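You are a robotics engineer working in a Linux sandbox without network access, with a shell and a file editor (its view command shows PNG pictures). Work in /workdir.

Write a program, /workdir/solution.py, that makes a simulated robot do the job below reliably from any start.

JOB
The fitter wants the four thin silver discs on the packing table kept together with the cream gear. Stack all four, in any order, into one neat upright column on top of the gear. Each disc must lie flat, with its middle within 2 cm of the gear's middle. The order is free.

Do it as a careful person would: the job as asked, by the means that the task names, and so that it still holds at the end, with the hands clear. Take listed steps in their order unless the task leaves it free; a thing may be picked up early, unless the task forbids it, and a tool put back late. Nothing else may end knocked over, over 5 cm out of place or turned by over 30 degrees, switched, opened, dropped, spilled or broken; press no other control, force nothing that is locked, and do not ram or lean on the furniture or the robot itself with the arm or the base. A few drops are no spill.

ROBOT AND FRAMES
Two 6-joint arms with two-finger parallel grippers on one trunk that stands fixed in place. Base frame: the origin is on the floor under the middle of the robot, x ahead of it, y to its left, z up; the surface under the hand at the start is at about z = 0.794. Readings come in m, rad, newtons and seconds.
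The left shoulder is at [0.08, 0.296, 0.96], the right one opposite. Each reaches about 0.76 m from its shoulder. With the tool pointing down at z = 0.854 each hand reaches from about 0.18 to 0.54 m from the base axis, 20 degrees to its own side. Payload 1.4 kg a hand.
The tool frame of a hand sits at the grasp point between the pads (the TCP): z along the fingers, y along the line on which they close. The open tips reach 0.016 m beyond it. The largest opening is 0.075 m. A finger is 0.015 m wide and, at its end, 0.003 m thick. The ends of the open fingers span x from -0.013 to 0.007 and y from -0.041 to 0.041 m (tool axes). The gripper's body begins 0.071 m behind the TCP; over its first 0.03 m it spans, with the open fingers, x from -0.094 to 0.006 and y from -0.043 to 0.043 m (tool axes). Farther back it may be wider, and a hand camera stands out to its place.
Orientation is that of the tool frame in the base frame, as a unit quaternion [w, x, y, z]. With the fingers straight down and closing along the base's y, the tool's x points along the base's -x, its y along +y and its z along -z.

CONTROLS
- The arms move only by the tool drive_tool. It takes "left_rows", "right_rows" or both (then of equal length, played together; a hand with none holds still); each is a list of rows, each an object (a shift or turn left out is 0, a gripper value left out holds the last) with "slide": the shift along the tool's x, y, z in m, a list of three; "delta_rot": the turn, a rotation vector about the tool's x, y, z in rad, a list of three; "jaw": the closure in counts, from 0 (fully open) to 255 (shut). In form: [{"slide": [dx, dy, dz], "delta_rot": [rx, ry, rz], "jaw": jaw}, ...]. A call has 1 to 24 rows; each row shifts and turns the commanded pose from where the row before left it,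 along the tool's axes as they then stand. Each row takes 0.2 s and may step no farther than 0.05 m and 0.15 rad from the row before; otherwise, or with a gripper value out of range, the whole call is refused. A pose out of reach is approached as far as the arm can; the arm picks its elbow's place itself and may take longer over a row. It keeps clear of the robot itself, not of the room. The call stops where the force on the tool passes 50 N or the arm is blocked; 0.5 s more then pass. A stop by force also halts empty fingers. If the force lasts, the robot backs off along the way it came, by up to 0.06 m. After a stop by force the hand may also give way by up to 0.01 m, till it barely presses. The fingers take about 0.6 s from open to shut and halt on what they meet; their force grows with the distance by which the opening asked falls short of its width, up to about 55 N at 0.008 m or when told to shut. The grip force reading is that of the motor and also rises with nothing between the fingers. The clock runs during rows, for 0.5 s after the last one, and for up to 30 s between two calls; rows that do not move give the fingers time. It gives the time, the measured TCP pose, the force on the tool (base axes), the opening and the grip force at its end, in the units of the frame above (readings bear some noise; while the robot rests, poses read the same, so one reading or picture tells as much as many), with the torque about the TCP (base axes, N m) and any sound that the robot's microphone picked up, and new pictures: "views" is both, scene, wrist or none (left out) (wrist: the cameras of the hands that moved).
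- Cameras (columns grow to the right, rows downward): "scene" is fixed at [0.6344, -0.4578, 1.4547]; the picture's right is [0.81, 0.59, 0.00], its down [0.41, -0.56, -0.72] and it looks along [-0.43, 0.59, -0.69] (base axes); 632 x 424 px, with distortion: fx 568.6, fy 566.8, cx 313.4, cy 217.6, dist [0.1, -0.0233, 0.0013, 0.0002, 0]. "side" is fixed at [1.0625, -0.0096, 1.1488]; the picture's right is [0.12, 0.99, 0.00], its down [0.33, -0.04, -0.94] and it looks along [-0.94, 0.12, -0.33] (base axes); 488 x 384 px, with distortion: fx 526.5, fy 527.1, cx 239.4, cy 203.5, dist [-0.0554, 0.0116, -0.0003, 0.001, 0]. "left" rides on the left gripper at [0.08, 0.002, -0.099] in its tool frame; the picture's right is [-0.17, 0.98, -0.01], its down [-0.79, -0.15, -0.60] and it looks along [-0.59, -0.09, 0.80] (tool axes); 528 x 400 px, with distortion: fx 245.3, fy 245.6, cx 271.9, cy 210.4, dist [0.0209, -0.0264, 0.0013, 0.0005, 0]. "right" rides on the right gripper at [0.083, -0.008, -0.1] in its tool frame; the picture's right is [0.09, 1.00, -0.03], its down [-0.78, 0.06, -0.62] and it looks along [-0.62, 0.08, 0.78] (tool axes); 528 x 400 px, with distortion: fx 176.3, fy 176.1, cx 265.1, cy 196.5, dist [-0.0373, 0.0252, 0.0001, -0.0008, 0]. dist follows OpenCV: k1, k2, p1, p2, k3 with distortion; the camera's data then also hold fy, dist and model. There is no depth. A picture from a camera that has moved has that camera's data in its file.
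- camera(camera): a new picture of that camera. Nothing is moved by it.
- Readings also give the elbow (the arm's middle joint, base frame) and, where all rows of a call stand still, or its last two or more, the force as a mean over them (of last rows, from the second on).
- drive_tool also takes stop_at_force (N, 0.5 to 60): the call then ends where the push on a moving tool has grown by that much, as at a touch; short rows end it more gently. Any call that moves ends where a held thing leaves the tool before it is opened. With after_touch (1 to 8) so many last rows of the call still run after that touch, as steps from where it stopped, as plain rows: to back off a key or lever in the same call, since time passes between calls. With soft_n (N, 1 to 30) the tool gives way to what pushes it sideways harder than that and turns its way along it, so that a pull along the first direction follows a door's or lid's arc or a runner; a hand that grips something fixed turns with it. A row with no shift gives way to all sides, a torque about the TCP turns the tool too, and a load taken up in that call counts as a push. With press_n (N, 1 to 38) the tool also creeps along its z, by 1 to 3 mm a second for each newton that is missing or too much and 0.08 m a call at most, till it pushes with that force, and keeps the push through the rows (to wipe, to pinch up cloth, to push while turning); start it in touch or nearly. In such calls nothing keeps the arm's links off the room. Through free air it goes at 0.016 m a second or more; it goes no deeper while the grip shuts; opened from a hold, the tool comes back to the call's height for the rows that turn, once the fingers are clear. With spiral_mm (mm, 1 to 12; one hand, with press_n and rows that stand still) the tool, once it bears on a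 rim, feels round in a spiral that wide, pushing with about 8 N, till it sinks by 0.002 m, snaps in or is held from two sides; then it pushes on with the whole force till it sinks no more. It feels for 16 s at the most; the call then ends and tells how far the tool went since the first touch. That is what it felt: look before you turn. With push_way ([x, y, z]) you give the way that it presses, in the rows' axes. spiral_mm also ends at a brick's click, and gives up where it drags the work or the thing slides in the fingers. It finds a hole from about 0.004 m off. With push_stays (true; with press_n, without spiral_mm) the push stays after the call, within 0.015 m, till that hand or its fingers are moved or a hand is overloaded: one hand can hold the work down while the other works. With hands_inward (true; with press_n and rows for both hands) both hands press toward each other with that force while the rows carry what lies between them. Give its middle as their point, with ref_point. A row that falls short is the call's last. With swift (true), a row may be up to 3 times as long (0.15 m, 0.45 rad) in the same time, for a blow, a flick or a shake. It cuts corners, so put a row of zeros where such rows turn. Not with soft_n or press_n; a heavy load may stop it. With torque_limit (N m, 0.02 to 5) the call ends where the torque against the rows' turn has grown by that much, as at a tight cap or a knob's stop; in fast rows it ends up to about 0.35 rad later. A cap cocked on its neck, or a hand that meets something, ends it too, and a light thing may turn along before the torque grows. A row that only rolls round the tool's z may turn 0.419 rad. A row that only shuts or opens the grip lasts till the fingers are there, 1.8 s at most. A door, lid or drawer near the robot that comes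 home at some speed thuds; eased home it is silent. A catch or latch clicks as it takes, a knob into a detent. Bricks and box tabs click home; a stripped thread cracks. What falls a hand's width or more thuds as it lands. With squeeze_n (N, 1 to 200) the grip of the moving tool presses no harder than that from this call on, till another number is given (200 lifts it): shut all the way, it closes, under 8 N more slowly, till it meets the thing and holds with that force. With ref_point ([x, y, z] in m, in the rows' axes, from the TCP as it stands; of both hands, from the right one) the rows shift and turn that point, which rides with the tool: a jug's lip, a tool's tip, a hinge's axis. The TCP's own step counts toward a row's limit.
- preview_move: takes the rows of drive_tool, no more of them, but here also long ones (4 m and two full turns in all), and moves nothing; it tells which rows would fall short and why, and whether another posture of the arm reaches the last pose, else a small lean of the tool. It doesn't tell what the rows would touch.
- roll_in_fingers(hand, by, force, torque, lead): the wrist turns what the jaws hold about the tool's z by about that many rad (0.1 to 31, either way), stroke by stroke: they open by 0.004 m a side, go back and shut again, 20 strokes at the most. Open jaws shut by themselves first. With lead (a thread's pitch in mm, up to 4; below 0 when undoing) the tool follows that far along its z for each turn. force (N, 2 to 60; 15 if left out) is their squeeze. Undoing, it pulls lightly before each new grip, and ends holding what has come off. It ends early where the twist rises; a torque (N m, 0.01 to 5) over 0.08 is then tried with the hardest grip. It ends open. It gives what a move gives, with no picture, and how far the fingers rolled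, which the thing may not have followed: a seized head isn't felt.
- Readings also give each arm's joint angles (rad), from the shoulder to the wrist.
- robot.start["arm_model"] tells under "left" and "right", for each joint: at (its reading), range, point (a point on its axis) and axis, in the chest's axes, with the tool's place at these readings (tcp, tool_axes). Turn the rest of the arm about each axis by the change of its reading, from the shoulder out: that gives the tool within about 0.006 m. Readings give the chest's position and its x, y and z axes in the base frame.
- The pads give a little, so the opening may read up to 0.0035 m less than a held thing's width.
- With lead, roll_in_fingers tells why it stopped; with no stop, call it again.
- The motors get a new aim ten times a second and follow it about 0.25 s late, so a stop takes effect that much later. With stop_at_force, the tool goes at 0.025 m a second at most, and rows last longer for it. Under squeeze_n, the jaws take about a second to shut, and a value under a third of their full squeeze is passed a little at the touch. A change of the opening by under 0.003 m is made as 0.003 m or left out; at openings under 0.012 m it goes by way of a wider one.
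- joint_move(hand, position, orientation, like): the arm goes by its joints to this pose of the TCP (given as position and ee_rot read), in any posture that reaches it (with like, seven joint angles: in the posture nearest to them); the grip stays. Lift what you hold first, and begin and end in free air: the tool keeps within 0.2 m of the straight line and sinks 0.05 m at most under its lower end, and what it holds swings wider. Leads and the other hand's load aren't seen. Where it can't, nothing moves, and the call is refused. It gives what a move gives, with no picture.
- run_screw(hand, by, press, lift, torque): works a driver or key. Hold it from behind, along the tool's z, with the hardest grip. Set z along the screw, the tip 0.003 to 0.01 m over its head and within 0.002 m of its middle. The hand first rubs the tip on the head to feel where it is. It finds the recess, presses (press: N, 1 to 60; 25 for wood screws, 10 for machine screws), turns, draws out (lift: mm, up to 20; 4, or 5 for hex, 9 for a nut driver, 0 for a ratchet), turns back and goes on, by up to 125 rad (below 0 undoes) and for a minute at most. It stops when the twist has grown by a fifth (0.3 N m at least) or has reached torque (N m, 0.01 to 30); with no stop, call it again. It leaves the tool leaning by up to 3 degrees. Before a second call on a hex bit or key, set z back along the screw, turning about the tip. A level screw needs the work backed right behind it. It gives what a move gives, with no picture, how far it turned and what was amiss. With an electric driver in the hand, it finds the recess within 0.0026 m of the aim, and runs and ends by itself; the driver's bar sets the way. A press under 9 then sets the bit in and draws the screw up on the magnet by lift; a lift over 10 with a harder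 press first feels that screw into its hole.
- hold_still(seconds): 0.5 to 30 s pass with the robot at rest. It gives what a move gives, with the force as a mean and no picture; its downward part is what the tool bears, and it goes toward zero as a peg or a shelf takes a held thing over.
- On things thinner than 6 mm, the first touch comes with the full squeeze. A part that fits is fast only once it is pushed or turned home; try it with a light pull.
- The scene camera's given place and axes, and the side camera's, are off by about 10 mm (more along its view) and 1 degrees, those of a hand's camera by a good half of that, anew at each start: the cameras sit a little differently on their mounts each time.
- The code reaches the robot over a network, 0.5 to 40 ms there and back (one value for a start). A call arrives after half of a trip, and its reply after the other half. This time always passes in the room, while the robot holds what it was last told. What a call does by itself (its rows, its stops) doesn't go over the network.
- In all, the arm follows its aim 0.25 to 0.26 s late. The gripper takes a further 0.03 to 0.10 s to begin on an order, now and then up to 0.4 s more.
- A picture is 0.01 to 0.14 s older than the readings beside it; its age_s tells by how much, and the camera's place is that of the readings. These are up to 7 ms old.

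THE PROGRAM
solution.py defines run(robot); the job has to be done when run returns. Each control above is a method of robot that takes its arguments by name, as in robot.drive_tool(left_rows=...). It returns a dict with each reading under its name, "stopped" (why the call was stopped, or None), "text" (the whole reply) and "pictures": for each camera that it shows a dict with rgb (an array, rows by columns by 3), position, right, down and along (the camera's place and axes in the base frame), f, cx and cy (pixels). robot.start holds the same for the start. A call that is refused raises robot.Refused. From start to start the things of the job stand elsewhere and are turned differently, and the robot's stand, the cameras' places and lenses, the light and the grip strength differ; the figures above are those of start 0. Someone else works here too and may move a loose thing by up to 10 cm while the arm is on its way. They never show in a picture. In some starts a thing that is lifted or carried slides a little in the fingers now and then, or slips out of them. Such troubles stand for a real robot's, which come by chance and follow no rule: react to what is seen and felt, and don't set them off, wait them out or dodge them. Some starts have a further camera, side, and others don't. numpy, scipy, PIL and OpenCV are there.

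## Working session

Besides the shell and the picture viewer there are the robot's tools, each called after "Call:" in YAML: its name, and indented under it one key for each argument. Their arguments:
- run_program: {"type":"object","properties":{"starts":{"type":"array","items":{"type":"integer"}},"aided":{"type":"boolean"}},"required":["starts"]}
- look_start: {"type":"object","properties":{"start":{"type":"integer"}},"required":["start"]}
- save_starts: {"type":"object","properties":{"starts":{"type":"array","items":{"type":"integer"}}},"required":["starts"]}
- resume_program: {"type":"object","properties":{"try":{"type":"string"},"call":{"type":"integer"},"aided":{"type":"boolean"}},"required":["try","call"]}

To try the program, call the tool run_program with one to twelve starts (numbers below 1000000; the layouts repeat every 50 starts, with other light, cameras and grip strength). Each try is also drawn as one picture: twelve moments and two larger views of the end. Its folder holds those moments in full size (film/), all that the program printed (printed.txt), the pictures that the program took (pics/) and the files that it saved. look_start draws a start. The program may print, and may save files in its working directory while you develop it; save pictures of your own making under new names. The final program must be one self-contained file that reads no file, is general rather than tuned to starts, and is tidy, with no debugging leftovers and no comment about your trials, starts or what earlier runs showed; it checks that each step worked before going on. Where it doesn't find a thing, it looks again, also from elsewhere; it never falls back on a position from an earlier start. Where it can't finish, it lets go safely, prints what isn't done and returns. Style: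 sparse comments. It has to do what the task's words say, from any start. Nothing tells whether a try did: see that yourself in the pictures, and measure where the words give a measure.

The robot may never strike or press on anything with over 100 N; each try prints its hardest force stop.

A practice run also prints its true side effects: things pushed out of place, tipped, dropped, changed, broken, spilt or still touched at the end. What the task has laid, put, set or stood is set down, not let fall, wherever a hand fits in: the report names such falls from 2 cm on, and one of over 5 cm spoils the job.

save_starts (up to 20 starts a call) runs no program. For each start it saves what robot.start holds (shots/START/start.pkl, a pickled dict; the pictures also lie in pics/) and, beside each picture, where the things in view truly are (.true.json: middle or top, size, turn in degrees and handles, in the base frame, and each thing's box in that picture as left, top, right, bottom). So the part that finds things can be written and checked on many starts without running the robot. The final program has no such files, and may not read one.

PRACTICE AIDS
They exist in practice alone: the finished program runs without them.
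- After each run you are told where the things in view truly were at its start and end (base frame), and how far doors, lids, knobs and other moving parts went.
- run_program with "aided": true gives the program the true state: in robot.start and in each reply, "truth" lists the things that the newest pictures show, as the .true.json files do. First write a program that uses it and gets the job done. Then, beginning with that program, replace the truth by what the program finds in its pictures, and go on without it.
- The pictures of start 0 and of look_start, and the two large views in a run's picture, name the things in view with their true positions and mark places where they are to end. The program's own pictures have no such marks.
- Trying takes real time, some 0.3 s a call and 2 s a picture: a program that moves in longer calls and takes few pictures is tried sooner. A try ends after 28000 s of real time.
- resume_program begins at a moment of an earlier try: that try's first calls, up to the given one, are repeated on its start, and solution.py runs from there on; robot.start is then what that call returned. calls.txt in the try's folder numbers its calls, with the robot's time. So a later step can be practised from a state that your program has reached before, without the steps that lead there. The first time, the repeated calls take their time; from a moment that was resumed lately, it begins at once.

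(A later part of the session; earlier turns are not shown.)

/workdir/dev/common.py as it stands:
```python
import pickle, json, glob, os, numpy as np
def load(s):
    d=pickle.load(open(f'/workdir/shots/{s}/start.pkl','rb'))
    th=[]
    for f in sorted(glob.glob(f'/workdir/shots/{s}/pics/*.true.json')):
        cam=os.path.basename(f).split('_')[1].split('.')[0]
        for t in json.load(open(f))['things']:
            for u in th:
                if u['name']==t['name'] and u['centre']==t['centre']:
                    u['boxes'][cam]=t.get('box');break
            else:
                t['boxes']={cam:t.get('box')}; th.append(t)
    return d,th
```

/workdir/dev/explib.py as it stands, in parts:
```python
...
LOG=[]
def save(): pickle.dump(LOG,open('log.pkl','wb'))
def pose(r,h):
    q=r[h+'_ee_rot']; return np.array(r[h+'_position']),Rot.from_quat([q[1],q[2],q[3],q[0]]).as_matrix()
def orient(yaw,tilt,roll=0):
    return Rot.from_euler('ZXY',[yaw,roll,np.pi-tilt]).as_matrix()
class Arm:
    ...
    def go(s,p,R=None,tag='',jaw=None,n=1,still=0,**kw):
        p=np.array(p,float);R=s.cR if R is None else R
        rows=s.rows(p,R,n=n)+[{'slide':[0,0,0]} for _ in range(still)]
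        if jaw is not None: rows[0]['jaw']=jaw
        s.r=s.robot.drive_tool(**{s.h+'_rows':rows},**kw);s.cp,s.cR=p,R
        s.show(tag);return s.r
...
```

View /workdir/dev/m.png

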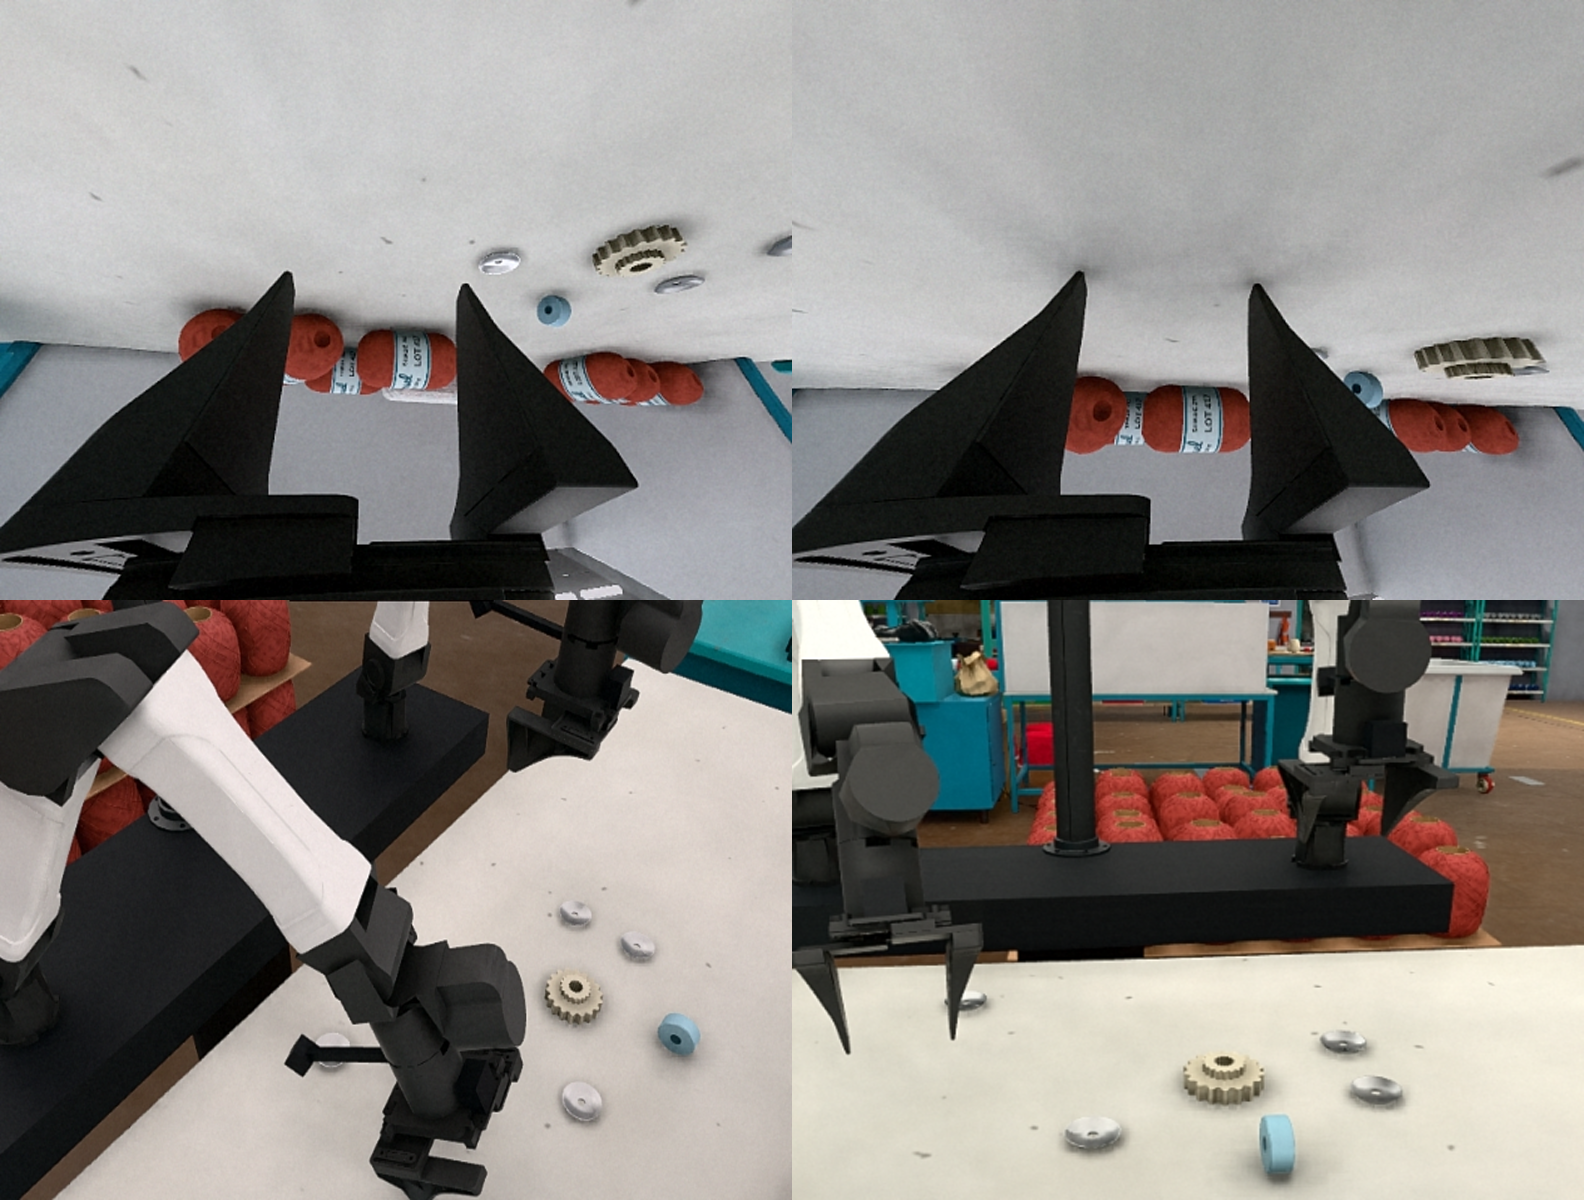

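```bash
cd /workdir/dev; cat > kin.py <<'EOF'
import numpy as np, cv2
from scipy.spatial.transform import Rotation as Rot
def rot(v): return cv2.Rodrigues(np.asarray(v,float))[0]
def rotvec(R): return cv2.Rodrigues(np.ascontiguousarray(R))[0].ravel()
class Chain:
    def __init__(s,start,hand):
        m=start['arm_model'][hand]
        o,A=np.array(start['chest position']),np.array(start['chest axes']).T
        s.used=[i for i,(a,b) in enumerate(m['range']) if b>a]
        s.at=np.array(m['at'])[s.used]; s.range=np.array(m['range'])[s.used]
        s.point=np.array(m['point'])[s.used]@A.T+o
        ax=np.array(m['axis'])[s.used]@A.T; s.axis=ax/np.linalg.norm(ax,axis=1)[:,None]
        s.tcp=A@m['tcp']+o; s.axes=Rot.from_matrix(A@np.array(m['tool_axes']).T).as_matrix()
    def forward(s,q):
        R,t=np.eye(3),np.zeros(3); P,Ax=[],[]
        for p,a,d in zip(s.point,s.axis,q-s.at):
            P.append(R@p+t);Ax.append(R@a)
            Q=rot(a*d); t=t+R@(p-Q@p); R=R@Q
        p=R@s.tcp+t; Ax=np.array(Ax)
        return p,R@s.axes,np.vstack([np.cross(Ax,p-np.array(P)).T,Ax.T])
    def inverse(s,p,R,q):
        q=np.array(q,float)
        for i in range(60):
            a,B,J=s.forward(q)
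            e=np.r_[p-a,Rot.from_matrix(R@B.T).as_rotvec()]
            if np.abs(e).max()<2e-5: return q
            d=np.linalg.solve(J.T@J+1e-5*np.eye(6),J.T@e)
            q=np.clip(q+d*min(1,.4/np.abs(d).max()),s.range[:,0],s.range[:,1])
        return None
EOF
cat > r.py <<'EOF'
from common import *
from kin import *
from explib import *
d,th=load(0)
c=Chain(d,'right')
L=pickle.load(open('../runs/003_start0/log.pkl','rb'))
for tag,h,cp,cR,r in L[::12]:
    p,R,J=c.forward(np.array(r['right_joint angles'])[c.used]); m,M=pose(r,'right')
    print(tag,(p-m)*1e3,np.degrees(rotvec(R@M.T)))
for tag,h,cp,cR,r in L[4:75:2]:
    m,M=pose(r,'right'); q0=np.array(r['right_joint angles'])[c.used]
    print(tag,np.round((c.inverse(cp,cR,q0)-c.inverse(m,M,q0))*1e3,1))
for tilt in range(0,65,5):
    ok=[];q=np.array([0,.6,1.8,.5,1.57,0])
    for r in np.arange(.15,.8,.005):
        u=c.inverse(np.array([.06+r,-.3,.805]),orient(0,np.radians(tilt)),q)
        if u is not None: ok.append((r,u))
    print(tilt,round(ok[0][0],3),round(ok[-1][0],3),ok[0][1],ok[-1][1])
for s in (3,9):
    d,_=load(s);print(d['right_ee_rot'],np.array(d['arm_model']['right']['tool_axes']).T-pose(d,'right')[1])
EOF
python r.py
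```

```text
start [ 0.3363 -0.1107 -0.1634] [-0.0637 -0.0539 -0.0067]
x+1 [-0.1736 -0.2473 -0.056 ] [-0.0591  0.0961  0.0379]
y+1 [ 0.5735 -0.0492  0.1793] [-0.0048 -0.1852 -0.1175]
move [ 0.1486  0.3147 -0.1271] [-0.0319 -0.0016 -0.0099]
z-2 [ 0.3367 -0.2822 -0.0807] [-0.033  -0.0595 -0.072 ]
z-2 [-0.5282 -0.227  -0.4946] [-0.0065  0.1644 -0.0488]
z+2 [ 0.2021 -0.1539  0.2936] [-0.0072  0.0196 -0.0266]
move [1.8 2.7 9.1 1.8 1.2 0.5]
zero [ 2.6  1.1 11.8 -1.1  1.6 -0.8]
x+1 [ 0.8  0.5  6.7  1.7 -0.4 -2.5]
x+1 [-1.   6.1 -4.1  4.8 -0.6 -4.4]
x+1 [-2.5  8.7 -6.6  4.6 -1.2 -5.7]
x-1 [-3.1  3.4 -1.4  4.8 -1.  -4.4]
x-1 [-2.3 -4.5  6.7  0.3 -1.6 -3.6]
x-1 [-1.1 -9.6  3.8 -2.  -0.  -1.2]
x-1 [ -0.4 -14.8   9.5  -6.8  -0.6  -0.5]
y+1 [  3.3 -11.3   0.8  -2.7   3.6   4.3]
y+1 [ 4.4 -8.4 -2.5 -2.2  4.1  5.3]
y+1 [ 3.  -5.7 -6.4 -0.5  5.5  3.6]
y-1 [ 2.9 -5.3 -6.9 -0.4  5.4  3.5]
y-1 [ 1.2 -9.7 -1.1 -2.5  2.5  0.4]
y-1 [ -2.1 -12.4   2.8  -3.9   1.2  -2.7]
y-1 [ -3.5 -13.6   5.4  -4.1  -2.2  -5.4]
move [-3.7  6.1  2.1  3.2 -0.4 -4.7]
z-2 [-3.3  8.2  0.6  2.6 -0.3 -4.3]
z-2 [-3.6  5.5  6.3 -0.3 -0.4 -4.6]
z-2 [-3.1 12.1  5.1 -5.7 -0.2 -4.1]
z-2 [-3.4 12.4  6.9 -7.8 -0.3 -4.4]
z-2 [-5.  14.1  6.6 -9.9 -2.9 -5.5]
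z-2 [-3.  13.3  7.  -8.8 -0.2 -4.1]
z-2 [-2.7 18.2 -0.5 -8.2  0.4 -4. ]
z-2 [-3.2 18.3 -3.9 -2.9 -0.3 -4.2]
z-2 [-2.5 14.8 -0.5 -3.3 -1.9 -3.2]
z-2 [ -3.3  20.3   1.  -10.4  -2.2  -3.9]
z-2 [ -2.9  28.8   5.7 -23.6  -2.   -3.6]
z-2 [ -2.9  37.3   9.9 -36.3  -2.   -3.6]
z+2 [ -3.2  32.9   8.  -30.   -2.1  -3.8]
z+2 [ -3.2  24.2   3.7 -16.9  -2.1  -3.8]
z+2 [-2.5 15.   0.6 -5.9  1.  -1.8]
z+2 [-1.9  6.8 -4.1  7.   0.8 -3.1]
z+2 [-1.6 -1.  -9.3 20.   0.9 -2.9]
z+2 [ -3.1  -7.  -14.8  22.3  -1.4  -4.4]
up [ -2.3  -7.3 -17.4  12.4  -1.7  -4.3]
0 0.15 0.485 [ 0.0001 -0.0158  2.6133  0.5441  1.5709 -0.    ] [ 0.0001  1.3846  0.2807  1.4763  1.5709 -0.0001]
5 0.15 0.505 [ 0.0001 -0.1128  2.685   0.4821  1.5709 -0.    ] [ 0.0001  1.3477  0.344   1.3626  1.5709 -0.0001]
10 0.15 0.525 [ 0.0001 -0.2137  2.7568  0.4239  1.5709 -0.    ] [ 0.0001  1.3148  0.4064  1.2458  1.5709 -0.0001]
15 0.15 0.545 [ 0.0001 -0.3198  2.8283  0.3712  1.5709 -0.    ] [ 0.0001  1.2885  0.4624  1.1288  1.5709 -0.0001]
20 0.15 0.565 [ 0.0001 -0.4332  2.8993  0.3263  1.5709  0.    ] [ 0.0001  1.269   0.5119  1.0115  1.5709 -0.0001]
25 0.15 0.59 [ 0.0001 -0.5577  2.9693  0.2937  1.5709  0.    ] [ 0.0001  1.3405  0.386   0.9787  1.5709 -0.0001]
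30 0.15 0.61 [ 0.0001 -0.7001  3.0374  0.2806  1.5709  0.    ] [ 0.0001  1.3239  0.4445  0.8496  1.5709 -0.0001]
35 0.175 0.63 [ 0.0001 -0.5992  3.0512  0.0786  1.5709  0.    ] [ 0.0001  1.3247  0.4746  0.7313  1.5709 -0.0001]
40 0.205 0.65 [ 0.0001 -0.4279  3.0493 -0.1779  1.5709 -0.    ] [ 0.0001  1.3413  0.4796  0.6225  1.5709 -0.0001]
45 0.235 0.67 [ 0.0001 -0.2415  3.0378 -0.4401  1.5709 -0.    ] [ 0.0001  1.3771  0.4521  0.5269  1.5709 -0.0001]
50 0.255 0.69 [ 0.0001 -0.0962  3.0504 -0.6853  1.5709 -0.    ] [ 0.0001  1.449   0.357   0.4629  1.5709 -0.0001]
55 0.275 0.705 [ 0.0001  0.0775  3.0518 -0.9477  1.5709 -0.    ] [ 0.0001  1.4392  0.4336  0.3088  1.5709 -0.0001]
60 0.295 0.72 [ 0.0001  0.2647  3.0382 -1.2085  1.5709 -0.    ] [ 0.0001  1.4729  0.427   0.1945  1.5709 -0.0001]
[0.004, 0.003, 1.0, -0.003] [[-0.     -0.0013  0.    ]
 [-0.0014  0.      0.0003]
 [ 0.      0.0004 -0.    ]]
[0.002, -0.003, 1.0, -0.002] [[-0.      0.0002 -0.001 ]
 [ 0.0002  0.      0.0004]
 [ 0.001   0.0004 -0.    ]]
```

```bash
cd /workdir/dev; cat > e2.py <<'EOF'
def truth(r,name): return [t for t in r['truth'] if name in t['name']]
def run(robot):
    LOG.append(('start',None,None,None,robot.start))
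    arms={h:Arm(robot,h) for h in ('left','right')}
    base={'left':np.array([.06,.3]),'right':np.array([.06,-.3])}
    def park(h): arms[h].go([0.28,base[h][1]*1.15,1.0],orient(0,0),'park')
    for h in arms: park(h)
    th=truth(robot.start,'disc')+truth(robot.start,'gear')
    zt=th[0]['foot_top_z'][0]
    g=np.array(th[-1]['centre'][:2])
    for t in th:
        c=np.array(t['centre'][:2])
        h=min(arms,key=lambda h:max(np.linalg.norm(c-base[h]),np.linalg.norm(g-base[h])))
        a=arms[h]; d=c-base[h]; r=np.linalg.norm(d); yaw=np.arctan2(d[1],d[0]); u=d/r
        tilt=np.radians(np.clip((r-0.465)/0.004,0,50))
        a.go(np.r_[base[h]+u*min(r,0.42),zt+.15],orient(yaw,0),'high',views='wrist',still=2)
        if r>0.67: park(h); continue
        for dz in (0.10,0.05,0.03):
            a.go(np.r_[c,t['foot_top_z'][1]+dz],orient(yaw,tilt),f'hover{dz}',views='wrist',still=2,n=2)
        if 'disc' in t['name']:
            a.go(np.r_[c,zt-0.002],orient(yaw,tilt),f'touch',views='wrist',still=2,n=6)
        a.go(np.r_[c,zt+0.12],orient(yaw,tilt),'up')
        park(h)
    save()
EOF
cat explib.py e2.py > ../solution.py
```

```text
(no output)
```

Call:
run_program:
  starts: [0,5,10]
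  aided: true

```text
start 0: the program ran to its end; ended at 63 s after 36 calls; force stops 0; side effects: none; picture: runs/004_start0/film.png
truly, at the start (base frame, m): tension disc middle [0.427, 0.218, 0.796], turned 77.0 degrees; nylon change gear middle [0.48, 0.103, 0.805], turned -51.0 degrees; tension disc middle [0.3, -0.115, 0.796], turned 18.0 degrees; tension disc middle [0.509, 0.218, 0.796], turned -17.0 degrees; tension disc middle [0.541, -0.002, 0.796], turned -106.0 degrees; wax ring middle [0.592, 0.118, 0.813], turned -92.0 degrees
truly, at the end (base frame, m): tension disc middle [0.427, 0.218, 0.796], turned 77.0 degrees; nylon change gear middle [0.48, 0.103, 0.805], turned -51.0 degrees; tension disc middle [0.3, -0.115, 0.796], turned 18.0 degrees; tension disc middle [0.51, 0.22, 0.796], turned -15.0 degrees; tension disc middle [0.541, -0.002, 0.796], turned -106.0 degrees
.8] w 0.075 0.0 None
park t 28.1 p [0.2688 0.3633 1.0149] err [-11.2  18.3  14.9] rot [0.5 0.  0. ] F [-4.3, -2.0, -2.5] w 0.075 0.1 None
high t 30.3 p [0.4716 0.2439 0.9553] err [-1.6 19.4 11.3] rot [-0.2 -3.  -0.1] F [-6.9, 1.6, -2.2] w 0.075 0.1 None
hover0.1 t 31.6 p [0.502  0.239  0.9112] err [-7.  21.  12.2] rot [ 0.1 -2.  -0.1] F [-7.9, 1.4, -1.4] w 0.075 0.1 None
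hover0.05 t 33.0 p [0.4961 0.2399 0.8619] err [-12.9  21.9  12.9] rot [ 0.3 -0.  -0.1] F [0.8, -0.2, 1.1] w 0.075 0.0 None
hover0.03 t 34.4 p [0.4985 0.2385 0.8461] err [-10.5  20.5  17.1] rot [ 0.3 -0.7 -0.1] F [-0.6, -0.2, 1.7] w 0.075 0.1 None
touch t 36.5 p [0.4995 0.2371 0.8099] err [-9.5 19.1 17.9] rot [-0.1 -0.6 -0.2] F [-0.2, -1.1, 2.7] w 0.0749 0.0 None
up t 37.9 p [0.5191 0.2343 0.9181] err [10.1 16.3  4.1] rot [-0.7 -5.5  0. ] F [-9.1, 1.0, -4.6] w 0.075 0.0 None
park t 39.8 p [0.2755 0.3607 1.0089] err [-4.5 15.7  8.9] rot [0.6 0.3 0. ] F [4.6, -0.2, 2.5] w 0.075 0.1 None
high t 42.4 p [0.4065 0.0926 0.9502] err [-9.2 15.9  6.2] rot [ 0.1 -0.6  0.2] F [-4.1, 2.0, -2.9] w 0.075 0.1 None
hover0.1 t 44.1 p [0.5322 0.0196 0.9118] err [-8.8 21.6 12.8] rot [ 0.5 -0.1  0.1] F [0.9, 0.5, 0.4] w 0.075 0.1 None
hover0.05 t 45.5 p [0.5313 0.0174 0.8568] err [-9.7 19.4  7.8] rot [ 0.6  0.2 -0. ] F [3.4, -2.0, 0.9] w 0.075 0.0 None
hover0.03 t 46.9 p [0.5329 0.0168 0.8434] err [-8.1 18.8 14.4] rot [ 0.2 -0.4  0. ] F [1.6, -1.5, 2.4] w 0.075 0.0 None
touch t 49.0 p [0.5317 0.0163 0.8186] err [-9.3 18.3 26.6] rot [-0.2 -0.2 -0.2] F [4.4, -2.5, 7.7] w 0.0749 0.0 None
up t 50.4 p [0.5315 0.0186 0.9209] err [-9.5 20.6  6.9] rot [ 0.1  0.1 -0.3] F [-6.2, 4.4, -1.4] w 0.075 0.1 None
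park t 53.3 p [0.2733 0.365  1.0084] err [-6.7 20.   8.4] rot [0.5 0.2 0.2] F [4.1, -0.7, 2.6] w 0.075 0.1 None
high t 55.9 p [0.4412 0.1391 0.9553] err [ 1.  17.5 11.3] rot [-0.8 -2.5  0.3] F [-10.7, 5.2, -4.0] w 0.075 0.1 None
hover0.1 t 56.8 p [0.4739 0.1233 0.9347] err [-6.1 20.3 18.7] rot [-1.8 -4.9 -0.1] F [-8.4, 4.9, -4.4] w 0.075 0.1 None
hover0.05 t 58.2 p [0.4563 0.1289 0.8812] err [-23.7  25.9  15.2] rot [ 0.4  0.1 -0.1] F [3.4, -1.7, 1.3] w 0.075 0.0 None
hover0.03 t 59.6 p [0.453  0.1302 0.8575] err [-27.   27.2  11.5] rot [ 0.6  0.6 -0.1] F [5.0, -2.2, 0.7] w 0.075 0.0 None
up t 60.5 p [0.4669 0.1267 0.9269] err [-13.1  23.7  12.9] rot [-0.9 -3.  -0.1] F [-8.1, 2.5, -4.2] w 0.075 0.1 None
park t 62.9 p [0.2589 0.3717 1.0189] err [-21.1  26.7  18.9] rot [ 0.7 -0.2  0. ] F [1.8, -0.2, 0.1] w 0.075 0.1 None

start 5: the program ran to its end; ended at 69 s after 36 calls; force stops 0; side effects: none; picture: runs/004_start5/film.png
truly, at the start (base frame, m): tension disc middle [0.351, -0.644, 0.787], turned 122.0 degrees; nylon change gear middle [0.254, -0.711, 0.795], turned -151.0 degrees; tension disc middle [0.139, -0.566, 0.787], turned -25.0 degrees; tension disc middle [0.299, -0.835, 0.787], turned 175.0 degrees; tension disc middle [0.031, -0.896, 0.787], turned 67.0 degrees; wax ring middle [0.243, -0.87, 0.792], turned -176.0 degrees
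truly, at the end (base frame, m): tension disc middle [0.351, -0.644, 0.787], turned 122.0 degrees; nylon change gear middle [0.254, -0.711, 0.795], turned -151.0 degrees; tension disc middle [0.139, -0.566, 0.787], turned -25.0 degrees; tension disc middle [0.299, -0.835, 0.787], turned 175.0 degrees; tension disc middle [0.031, -0.896, 0.787], turned 67.0 degrees
 -0.3439  1.0001] err [-1.7  1.1  0.1] rot [ 0.2  0.  -0.2] F [-4.1, -0.1, -3.6] w 0.075 0.1 None
high t 32.7 p [ 0.2311 -0.6836  0.9378] err [-0.2 -0.1  3.8] rot [-0.3  0.   0.4] F [-3.1, 6.4, -2.8] w 0.075 0.1 None
hover0.1 t 34.6 p [ 0.2998 -0.8364  0.8967] err [ 0.8 -1.4  7.7] rot [-0.4 -0.   0.3] F [-3.3, 7.4, -1.1] w 0.075 0.0 None
hover0.05 t 35.9 p [ 0.2989 -0.8354  0.8338] err [-0.1 -0.4 -5.2] rot [0.7 0.4 0.3] F [3.7, -7.3, 0.4] w 0.075 0.0 None
hover0.03 t 37.3 p [ 0.2984 -0.8343  0.8172] err [-0.6  0.7 -1.8] rot [0.6 0.4 0.3] F [2.0, -5.8, 0.9] w 0.075 0.0 None
touch t 39.4 p [ 0.3    -0.8384  0.8043] err [ 1.  -3.4 22.3] rot [-1.1  0.1 -0.3] F [1.0, -3.0, 7.0] w 0.0749 0.1 None
up t 40.7 p [ 0.2997 -0.8384  0.9169] err [ 0.7 -3.4 12.9] rot [-1.8 -0.3 -0.4] F [0.7, -0.5, 2.0] w 0.075 0.0 None
park t 43.8 p [ 0.2794 -0.3465  0.9973] err [-0.6 -1.5 -2.7] rot [-0.2  0.9  0.1] F [-1.1, -1.0, -1.9] w 0.075 0.2 None
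high t 47.4 p [ 0.0395 -0.7188  0.9376] err [-0.1  0.7  3.6] rot [-0.6  0.1  0.3] F [-0.1, 8.1, -2.7] w 0.075 0.1 None
hover0.1 t 49.3 p [ 0.0301 -0.8956  0.8935] err [-0.9  0.4  4.5] rot [-0.2  0.2  0.3] F [0.8, 10.1, -2.5] w 0.075 0.1 None
hover0.05 t 50.6 p [ 0.0303 -0.8966  0.8439] err [-0.7 -0.6  4.9] rot [-0.2  0.2  0.3] F [-0.2, -3.3, 1.8] w 0.075 0.0 None
hover0.03 t 51.9 p [ 0.03   -0.8976  0.8282] err [-1.  -1.6  9.2] rot [-0.7  0.2  0.3] F [0.6, 1.0, 1.3] w 0.075 0.0 None
touch t 54.1 p [ 0.0296 -0.8984  0.8074] err [-1.4 -2.4 25.4] rot [-0.9  0.5  0. ] F [0.1, -0.8, 8.3] w 0.0749 0.0 None
up t 55.4 p [ 0.0303 -0.8976  0.9115] err [-0.7 -1.6  7.5] rot [-1.   0.5 -0. ] F [1.0, 10.7, -0.6] w 0.075 0.0 None
park t 59.1 p [ 0.2799 -0.3466  0.9998] err [-0.1 -1.6 -0.2] rot [-0.3 -0.1 -0.1] F [0.9, 0.9, -0.4] w 0.075 0.1 None
high t 61.8 p [ 0.2388 -0.6798  0.9373] err [-0.5  0.   3.3] rot [-0.4 -0.   0.2] F [-3.4, 7.6, -1.1] w 0.075 0.0 None
hover0.1 t 63.2 p [ 0.2528 -0.7088  0.9094] err [-1.2  2.2  3.4] rot [-0.9 -0.3  0.2] F [-2.9, 8.2, -1.6] w 0.075 0.0 None
hover0.05 t 64.5 p [ 0.253  -0.7097  0.8548] err [-1.   1.3 -1.2] rot [ 0.3  0.2 -0.1] F [-1.8, 3.7, -1.4] w 0.075 0.0 None
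hover0.03 t 65.8 p [ 0.2543 -0.7122  0.8391] err [ 0.3 -1.2  3.1] rot [-0.3 -0.1  0.1] F [0.7, -1.8, 1.6] w 0.075 0.1 None
up t 66.8 p [ 0.2539 -0.7103  0.9066] err [-0.1  0.7  2.6] rot [-0.7 -0.2 -0.1] F [1.7, -4.4, 0.8] w 0.075 0.0 None
park t 69.3 p [ 0.2804 -0.3456  0.9962] err [ 0.4 -0.6 -3.8] rot [0.3 0.9 0.1] F [2.6, -1.9, -0.9] w 0.075 0.0 None

start 10: the program ran to its end; ended at 61 s after 36 calls; force stops 0; side effects: none; picture: runs/004_start10/film.png
truly, at the start (base frame, m): tension disc middle [0.521, -0.107, 0.792], turned -28.0 degrees; nylon change gear middle [0.524, -0.19, 0.8], turned 3.0 degrees; tension disc middle [0.392, -0.423, 0.792], turned 63.0 degrees; tension disc middle [0.629, -0.122, 0.792], turned 78.0 degrees; tension disc middle [0.544, -0.346, 0.792], turned 0.0 degrees; wax ring middle [0.593, -0.265, 0.797], turned -95.0 degrees
truly, at the end (base frame, m): tension disc middle [0.521, -0.107, 0.792], turned -28.0 degrees; nylon change gear middle [0.524, -0.19, 0.8], turned 3.0 degrees; tension disc middle [0.392, -0.423, 0.792], turned 63.0 degrees; tension disc middle [0.629, -0.122, 0.792], turned 78.0 degrees; tension disc middle [0.544, -0.346, 0.792], turned 0.0 degrees; wax ring middle [0.593, -0.265, 0.797], turned -95.0 degrees
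0.5 -0.5 -0.6] F [5.2, -2.1, 1.8] w 0.0749 0.1 None
high t 29.2 p [ 0.4573 -0.1766  0.9346] err [-3.5 -2.  -4.4] rot [ 0.6 -0.7 -0.1] F [-3.7, -0.8, -0.2] w 0.0749 0.1 None
hover0.1 t 31.2 p [ 0.6244 -0.1188  0.8894] err [-4.6  3.2 -4.6] rot [ 0.3 -0.2  0.1] F [-7.9, -2.2, -1.5] w 0.0749 0.0 None
hover0.05 t 32.5 p [ 0.6276 -0.1218  0.8393] err [-1.4  0.2 -4.7] rot [ 0.5 -0.5 -0.2] F [1.9, 0.6, 1.0] w 0.0749 0.1 None
hover0.03 t 33.8 p [ 0.6287 -0.1216  0.823 ] err [-0.3  0.4 -1. ] rot [ 0.6 -0.8 -0.2] F [-0.9, 0.6, 1.1] w 0.0749 0.0 None
touch t 36.0 p [ 0.6307 -0.12    0.7971] err [ 1.7  2.  10.1] rot [ 0.8 -1.2 -0. ] F [-3.0, -1.4, 4.4] w 0.0749 0.0 None
up t 37.3 p [ 0.6253 -0.1188  0.8946] err [ -3.7   3.2 -14.4] rot [ 0.3 -0.1  0.1] F [-3.2, -0.7, -1.5] w 0.0749 0.0 None
park t 40.0 p [ 0.2808 -0.3448  0.9879] err [  0.8   0.2 -12.1] rot [ 0.5 -0.5  0. ] F [5.2, 0.5, 3.0] w 0.0749 0.2 None
high t 42.1 p [ 0.4764 -0.341   0.9331] err [-1.7 -1.3 -5.9] rot [ 0.2 -1.2  0.4] F [-4.6, 1.1, -0.3] w 0.0749 0.0 None
hover0.1 t 43.6 p [ 0.541  -0.3442  0.8861] err [-3.   1.8 -7.9] rot [ 0.1 -0.6  0.5] F [-8.1, 0.9, -1.1] w 0.0749 0.1 None
hover0.05 t 45.0 p [ 0.54   -0.3462  0.8252] err [ -4.   -0.2 -18.8] rot [0.3 0.7 0.2] F [1.0, -0.1, -1.0] w 0.0749 0.1 None
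hover0.03 t 46.3 p [ 0.5418 -0.3467  0.811 ] err [ -2.2  -0.7 -13. ] rot [0.2 0.1 0.2] F [3.4, -0.2, -0.8] w 0.0749 0.0 None
touch t 48.4 p [ 0.5428 -0.3463  0.8058] err [-1.2 -0.3 18.8] rot [ 0.6 -0.6  0.1] F [5.6, -0.7, 11.4] w 0.0749 0.1 None
up t 49.8 p [ 0.5418 -0.3443  0.9023] err [-2.2  1.7 -6.7] rot [ 0.5 -1.2  0.4] F [-4.6, 0.5, 1.8] w 0.0749 0.1 None
park t 51.7 p [ 0.2815 -0.3453  0.9879] err [  1.5  -0.3 -12.1] rot [ 0.1 -0.8  0. ] F [4.0, -1.0, 2.4] w 0.0749 0.1 None
high t 54.0 p [ 0.4666 -0.2062  0.9316] err [-2.1 -3.1 -7.4] rot [ 0.3 -0.7  0.1] F [-5.4, -1.9, -2.1] w 0.0749 0.0 None
hover0.1 t 55.3 p [ 0.5188 -0.19    0.8987] err [ -5.2   0.  -12.3] rot [ 0.2 -0.5  0.2] F [1.4, 1.6, 0.3] w 0.0749 0.1 None
hover0.05 t 56.6 p [ 0.5204 -0.192   0.8415] err [ -3.6  -2.  -19.5] rot [-0.1  0.5 -0. ] F [8.7, 2.1, -0.8] w 0.0749 0.1 None
hover0.03 t 58.0 p [ 0.5204 -0.1928  0.8241] err [ -3.6  -2.8 -16.9] rot [0.1 0.4 0.1] F [7.7, 1.1, 0.0] w 0.0749 0.0 None
up t 58.9 p [ 0.5208 -0.1885  0.9057] err [-3.2  1.5 -3.3] rot [ 0.4 -1.6  0.3] F [-3.4, -0.3, -0.4] w 0.0749 0.1 None
park t 61.0 p [ 0.2822 -0.3469  0.9877] err [  2.2  -1.9 -12.3] rot [ 0.1 -0.5 -0.1] F [5.0, -0.1, 2.6] w 0.0749 0.1 None
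```

```bash
cd /workdir/dev; cat > r.py <<'EOF'
from explib import *
import cv2
for s in (0,5,10):
    L=pickle.load(open(f'../runs/004_start{s}/log.pkl','rb'))
    for i,(tag,h,cp,cR,r) in enumerate(L[1:]):
        ex=r['text'].split('chest axes')[1].split('\n')[1:]
        if ex or (s==0 and i<10): print(s,i,tag,h,cp,np.round((pose(r,h)[0]-cp)*1e3),ex,r['stopped'])
        if tag=='touch': print(s,h,'touch z',pose(r,h)[0][2]-cp[2]-.002,'tilt',np.degrees(np.arccos(-cR[2,2])))
ims=[]
for s,k in ((0,1),(5,1),(5,2),(10,0),(10,2)):
    L=[l for l in pickle.load(open(f'../runs/004_start{s}/log.pkl','rb'))[1:] if l[4]['pictures']]
    ims.append(np.hstack([l[4]['pictures'][l[1]]['rgb'][60:320,100:440,::-1] for l in L[k*5:k*5+5]]))
cv2.imwrite('m.png',np.vstack(ims))
EOF
python r.py
```

```text
0 0 park left [0.28  0.345 1.   ] [2. 0. 1.] [] None
0 1 park right [ 0.28  -0.345  1.   ] [-1.  2. -5.] [] None
0 2 high left [0.427 0.218 0.944] [-1.  3.  1.] [] None
0 3 hover0.1 left [0.427 0.218 0.899] [0. 2. 3.] [] None
0 4 hover0.05 left [0.427 0.218 0.849] [3. 2. 7.] [] None
0 5 hover0.03 left [0.427 0.218 0.829] [2. 2. 5.] [] None
0 6 touch left [0.427 0.218 0.792] [ 4. -0. 17.] [] None
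0 left touch z 0.014799999999999926 tilt 0.0
0 7 up left [0.427 0.218 0.914] [-1.  1. -7.] [] None
0 8 park left [0.28  0.345 1.   ] [ 4. -2.  0.] [] None
0 9 high left [ 0.2703 -0.0636  0.944 ] [ 11. -13.  -0.] [] None
0 left touch z 0.018299999999999983 tilt 3.6001668751444713
0 left touch z 0.015899999999999914 tilt 0.0
0 left touch z 0.024599999999999955 tilt 25.737015251395466
5 right touch z 0.017799999999999927 tilt 0.0
5 right touch z 0.017100000000000004 tilt 0.0
5 right touch z 0.020299999999999985 tilt 30.23933408272423
5 right touch z 0.023399999999999976 tilt 32.92627995093596
10 right touch z 0.017199999999999993 tilt 8.69248676891302
10 right touch z 0.015399999999999971 tilt 0.0
10 right touch z 0.008099999999999998 tilt 32.79802078524896
10 right touch z 0.016799999999999926 tilt 5.295259060154227
```

View /workdir/dev/m.png

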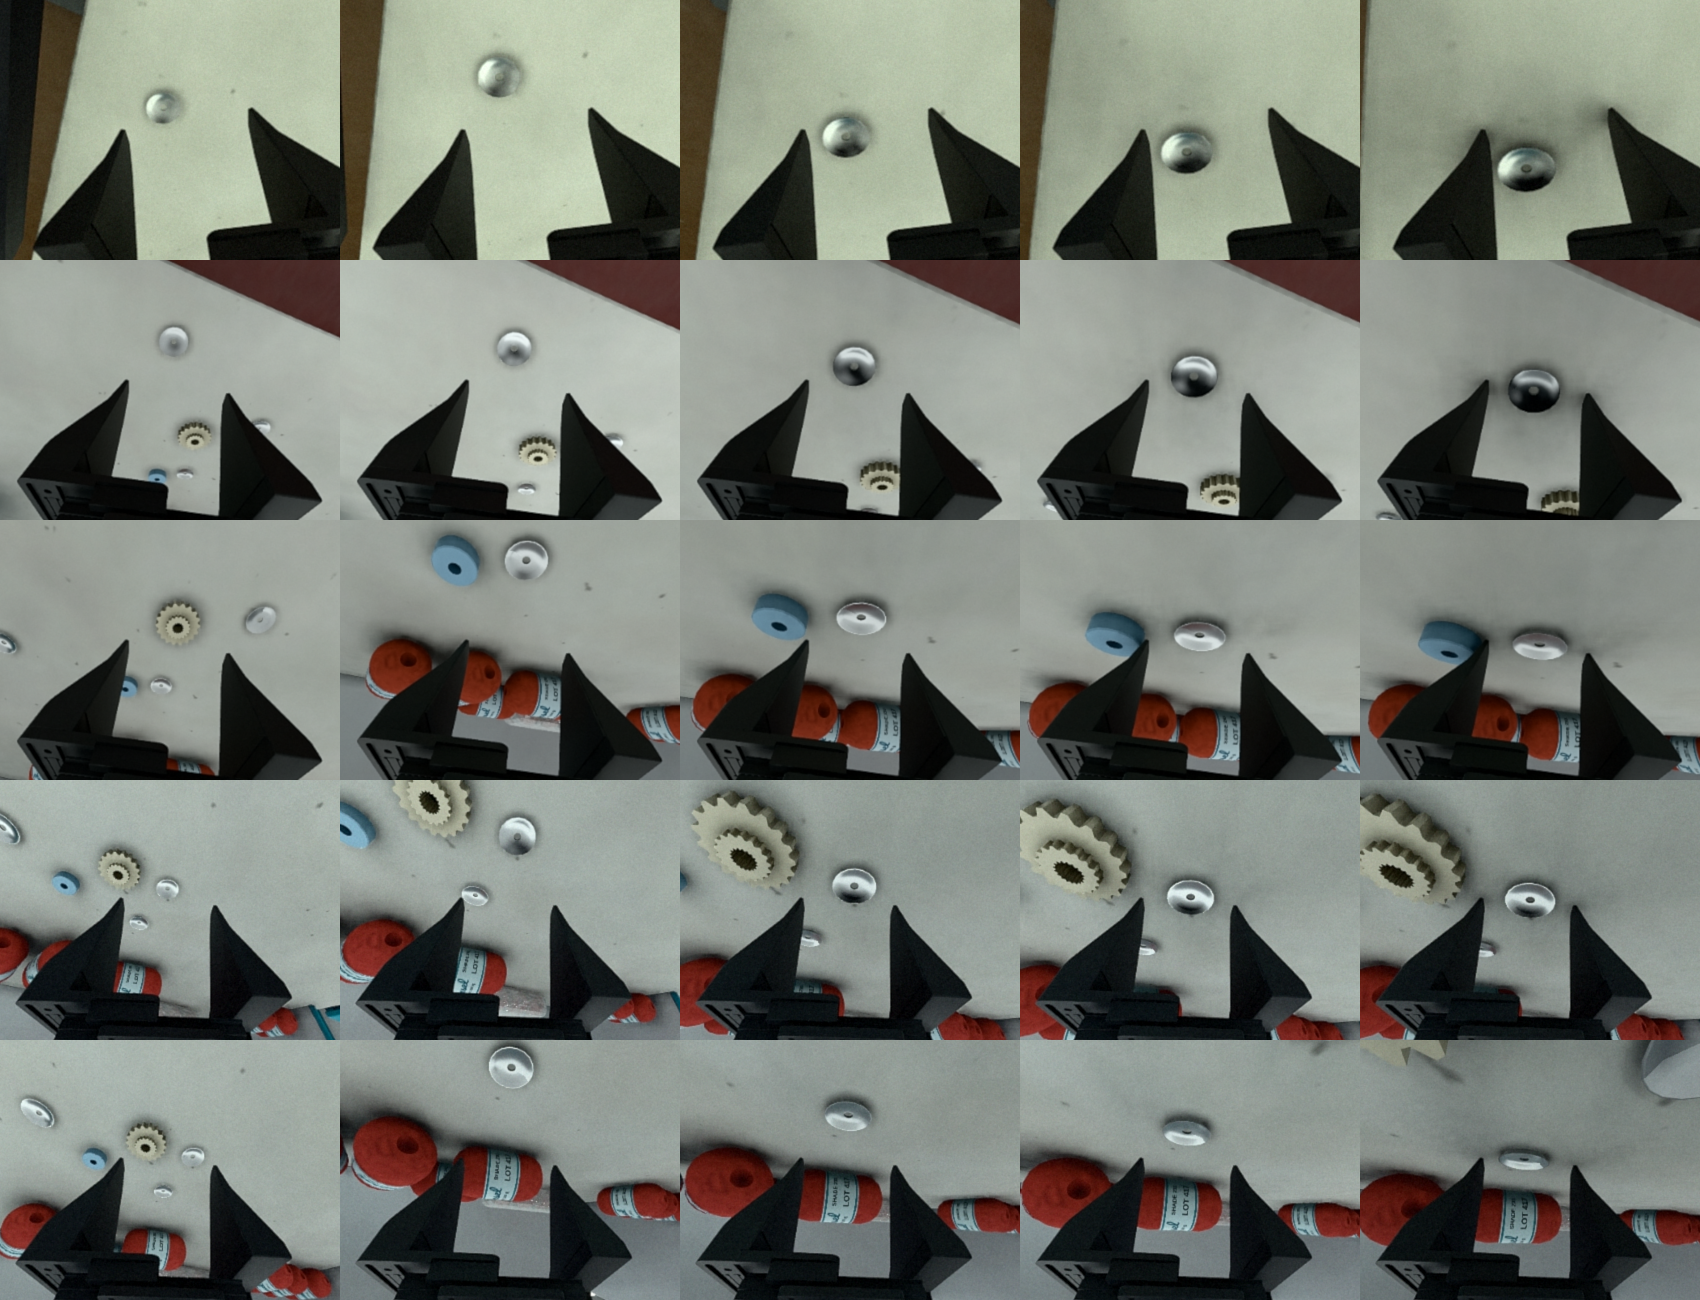

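```bash
cd /workdir/dev; cat > r.py <<'EOF'
from explib import *
L=pickle.load(open(f'../runs/004_start0/log.pkl','rb'))
k0=set(L[0][4].keys())
for i,(tag,h,cp,cR,r) in enumerate(L[1:]):
    if 7<i<32: print(i,tag,r['t'],cp,np.round((pose(r,h)[0]-cp)*1e3),r[h+'_joint angles'],{k:r[k] for k in set(r)-k0 if 'allow' not in k})
print(L[10][4]['text'])
EOF
python r.py
```

```text
8 park 14.6 [0.28  0.345 1.   ] [ 4. -2.  0.] [-0.157, -0.005, 0.0, 1.751, 1.393, 1.573, -0.157] {}
9 high 17.8 [ 0.2703 -0.0636  0.944 ] [ 11. -13.  -0.] [1.04, 0.845, 0.0, 0.764, 1.466, 1.571, 0.003] {'right_mean force': [0.61, 0.23, -1.28], 'left_mean force': [-2.6, 4.67, -2.96]}
10 hover0.1 18.7 [ 0.3   -0.115  0.899] [ 2.  1. 15.] [1.042, 1.028, 0.0, 0.534, 1.442, 1.573, -0.003] {'left hand out of reach, approached as far as the arm can': 'row 2 (row 2: joint 4 at its end (1 is at the shoulder); short by 0.025 m and 0.017 rad)'}
11 hover0.05 20.1 [ 0.3   -0.115  0.849] [-10.  21.  11.] [1.044, 0.977, 0.0, 0.859, 1.269, 1.571, -0.002] {'right_mean force': [0.99, 0.49, -0.91], 'left_mean force': [3.48, -6.65, -0.12]}
12 hover0.03 21.4 [ 0.3   -0.115  0.829] [-11.  22.  10.] [1.044, 0.981, 0.0, 0.935, 1.189, 1.571, -0.002] {'right_mean force': [0.8, 0.3, -1.03], 'left_mean force': [3.13, -5.98, 0.47]}
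13 touch 23.7 [ 0.3   -0.115  0.792] [-10.  19.  20.] [1.044, 0.986, 0.0, 1.026, 1.066, 1.571, -0.002] {'right_mean force': [0.85, -0.09, -0.91], 'left_mean force': [2.38, -3.5, 3.84]}
14 up 25.2 [ 0.3   -0.115  0.914] [5. 2. 9.] [1.037, 1.009, 0.0, 0.538, 1.442, 1.573, -0.009] {'left hand out of reach, approached as far as the arm can': 'row 4 (row 4: joint 4 at its end (1 is at the shoulder); short by 0.006 m and 0.0 rad)'}
15 park 28.1 [0.28  0.345 1.   ] [-11.  18.  15.] [-0.241, -0.038, 0.0, 1.724, 1.454, 1.58, -0.239] {}
16 high 30.3 [0.4732 0.2245 0.944 ] [-2. 19. 11.] [0.141, 0.742, 0.0, 0.897, 1.452, 1.576, -0.04] {'right_mean force': [1.0, 0.34, -0.87], 'left_mean force': [-7.6, 1.67, -3.8]}
17 hover0.1 31.6 [0.509 0.218 0.899] [-7. 21. 12.] [0.143, 0.935, 0.0, 0.731, 1.442, 1.576, -0.038] {'right_mean force': [0.9, 0.11, -0.98], 'left_mean force': [-10.28, 2.12, -2.56]}
18 hover0.05 33.0 [0.509 0.218 0.849] [-13.  22.  13.] [0.143, 0.935, 0.0, 0.934, 1.272, 1.576, -0.038] {'right_mean force': [0.86, -0.09, -1.07], 'left_mean force': [2.29, -0.37, 0.74]}
19 hover0.03 34.4 [0.509 0.218 0.829] [-11.  20.  17.] [0.145, 0.942, 0.0, 0.983, 1.206, 1.576, -0.037] {'right_mean force': [0.98, 0.18, -0.93], 'left_mean force': [-0.13, 0.25, 1.9]}
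20 touch 36.5 [0.509 0.218 0.792] [-10.  19.  18.] [0.147, 0.983, 0.0, 1.051, 1.098, 1.573, -0.037] {'right_mean force': [0.74, 0.35, -1.23], 'left_mean force': [-0.39, 0.34, 3.34]}
21 up 37.9 [0.509 0.218 0.914] [10. 16.  4.] [0.145, 0.969, 0.0, 0.635, 1.442, 1.573, -0.037] {}
22 park 39.8 [0.28  0.345 1.   ] [-5. 16.  9.] [-0.223, -0.014, 0.0, 1.726, 1.433, 1.581, -0.223] {}
23 high 42.4 [0.4157 0.0767 0.944 ] [-9. 16.  6.] [0.543, 0.73, 0.0, 0.946, 1.457, 1.578, -0.014] {'right_mean force': [0.84, 0.12, -0.73], 'left_mean force': [-2.79, 1.8, -1.61]}
24 hover0.1 44.1 [ 0.541 -0.002  0.899] [-9. 22. 13.] [0.538, 0.953, 0.0, 0.719, 1.023, 1.569, -0.024] {'right_mean force': [0.68, 0.4, -0.89], 'left_mean force': [-2.45, 1.56, -0.63]}
25 hover0.05 45.5 [ 0.541 -0.002  0.849] [-10.  19.   8.] [0.541, 0.953, 0.0, 0.937, 0.81, 1.571, -0.021] {'right_mean force': [1.18, 0.12, -0.84], 'left_mean force': [3.56, -1.98, 1.39]}
26 hover0.03 46.9 [ 0.541 -0.002  0.829] [-8. 19. 14.] [0.541, 0.955, 0.0, 0.991, 0.742, 1.571, -0.021] {'right_mean force': [0.68, 0.18, -0.77], 'left_mean force': [0.68, -0.7, 1.91]}
27 touch 49.0 [ 0.541 -0.002  0.792] [-9. 18. 27.] [0.539, 0.974, 0.0, 1.056, 0.658, 1.559, -0.021] {'right_mean force': [1.07, 0.03, -1.2], 'left_mean force': [3.73, -1.56, 7.73]}
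28 up 50.4 [ 0.541 -0.002  0.914] [-10.  21.   7.] [0.538, 0.967, 0.0, 0.658, 1.072, 1.56, -0.026] {}
29 park 53.3 [0.28  0.345 1.   ] [-7. 20.  8.] [-0.243, -0.019, 0.0, 1.731, 1.431, 1.578, -0.239] {}
30 high 55.9 [0.4402 0.1216 0.944 ] [ 1. 17. 11.] [0.403, 0.738, 0.0, 0.904, 1.452, 1.574, -0.028] {'right_mean force': [0.79, 0.51, -0.93], 'left_mean force': [-7.78, 3.32, -4.46]}
31 hover0.1 56.8 [0.48  0.103 0.916] [-6. 20. 19.] [0.408, 0.888, 0.0, 0.716, 1.445, 1.576, -0.031] {'left hand out of reach, approached as far as the arm can': 'row 2 (row 2: joint 4 at its end (1 is at the shoulder); short by 0.018 m and 0.0 rad)'}
t: 17.8
left_position: [0.2809, -0.0766, 0.9437]
left_ee_rot: [0.03, 0.495, 0.868, -0.017]
left_ft_force: [-4.6, 10.4, -3.8]
left_mean force: [-2.6, 4.67, -2.96]
left_moment: [-0.4, -0.23, 0.04]
left_width: 0.075
left_grip_force: 0.1
left_joint angles: [1.04, 0.845, 0.0, 0.764, 1.466, 1.571, 0.003]
left_elbow: [0.1699, 0.1129, 1.1351]
right_position: [0.2794, -0.3428, 0.9949]
right_ee_rot: [-0.006, 0.002, 1.0, -0.002]
right_ft_force: [0.3, 0.1, -1.0]
right_mean force: [0.61, 0.23, -1.28]
right_moment: [-0.01, -0.07, -0.05]
right_width: 0.075
right_grip_force: 0.1
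right_joint angles: [-0.159, -0.009, 0.0, 1.777, 1.386, 1.576, -0.154]
right_elbow: [0.078, -0.3031, 1.2239]
left joints allow a turn about the tool's z of: [2.094, -2.094]
chest position: [0.0, 0.0, 0.9598]
chest axes: [[1.0, 0.0, 0.0], [0.0, 1.0, 0.0], [0.0, 0.0, 1.0]]
```

```bash
cd /workdir/dev; sed -i 's/        print(tag,.t.,s.r/        0 and print(tag,"t",s.r/' explib.py; cat > e3.py <<'EOF'
def truth(r,name): return [t for t in r['truth'] if name in t['name']]
def descend(a,xy,R,zmin,tag):
    stall=0;last=pose(a.r,a.h)[0][2];zs=[]
    for i in range(60):
        m,M=pose(a.r,a.h)
        step=0.005 if m[2]>zmin+0.015 else 0.002
        e=(xy-m[:2])*(0.7 if stall==0 else 0)
        a.go(a.cp+[e[0],e[1],-step],R,tag)
        z=pose(a.r,a.h)[0][2];zs.append(round((z-zmin)*1e3,1))
        stall=stall+step if last-z<0.2*step else 0
        last=z
        if stall>=0.006 and z<zmin+0.012: break
    print(tag,[float(z) for z in zs[-10:]],'xyerr',(pose(a.r,a.h)[0][:2]-xy)*1e3)
    a.go(a.cp+[0,0,0.009],R,tag)
def run(robot):
    LOG.append(('start',None,None,None,robot.start))
    arms={h:Arm(robot,h) for h in ('left','right')}
    base={'left':np.array([.06,.3]),'right':np.array([.06,-.3])}
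    def park(h): arms[h].go([0.28,base[h][1]*1.15,1.0],orient(0,0.2),'park')
    for h in arms: park(h)
    th=truth(robot.start,'disc'); zt=th[0]['foot_top_z'][0]
    g=np.array(truth(robot.start,'gear')[0]['centre'][:2])
    def near(r,p): return min(truth(r,'disc'),key=lambda t:np.linalg.norm(np.array(t['centre'])-p))
    for k,t in enumerate(th):
        c=np.array(t['centre'][:2])
        h='left'
        a=arms[h]; d=c-base[h]; r=np.linalg.norm(d); yaw=np.arctan2(d[1],d[0]); u=d/r
        tilt=np.radians(np.clip((r-0.44)/0.004,12,50))
        R=orient(yaw,tilt)
        a.go(np.r_[c,zt+0.07],R,'hover',still=2)
        descend(a,c,R,zt+0.016,'pick')
        a.go(a.cp,tag='close',jaw=255,squeeze_n=20,still=3,views='wrist')
        n=near(a.r,a.cp);print('closed',a.r[h+'_width'],a.r[h+'_grip_force'],n['centre'],n['tilt'],n['foot_top_z'],pose(a.r,h)[0])
        a.go(a.cp+[0,0,0.075],tag='lift',n=4,views='wrist')
        d=g-base[h];R=orient(np.arctan2(d[1],d[0]),tilt)
        a.go(np.r_[g,zt+0.085],R,'over',still=2,views='wrist')
        n=near(a.r,a.cp);m,M=pose(a.r,h);print('over',a.r[h+'_width'],n['tilt'],M.T@(n['centre']-m))
        off=np.array(n['centre'])-m
        descend(a,g-off[:2]+[[0,0],[0,0],[0.005,0],[0.0,0.004]][k],R,zt+0.016+0.022+0.005*k,'place')
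        a.go(a.cp,tag='placed',views='wrist')
        a.go(a.cp,tag='open',jaw=60,still=2,views='wrist')
        a.go(a.cp+[0,0,0.05],tag='lift',n=4,views='wrist')
        print('g',g,[(t['centre'],t['tilt'],t['foot_top_z']) for t in truth(a.r,'disc') if t['centre'][2]>zt+0.01])
    park('left'); robot.camera(camera='side')
    c=robot.start['pictures']['scene']
    for sg in (1,-1):
      y=sg*c['along'];z=c['right'];R=np.c_[np.cross(y,z),y,z];q=Rot.from_matrix(R).as_quat()
      try:
        r=robot.joint_move(hand='right',position=list(c['position']+0.19*c['along']+0.05*c['right']+0.03*c['down']),orientation=[q[3],*q[:3]])
        r=robot.drive_tool(right_rows=[{}],views='scene');LOG.append(('tip','right',None,None,r))
      except robot.Refused as e: print(e)
    save()
EOF
cat explib.py e3.py > ../solution.py
```

```text
(no output)
```

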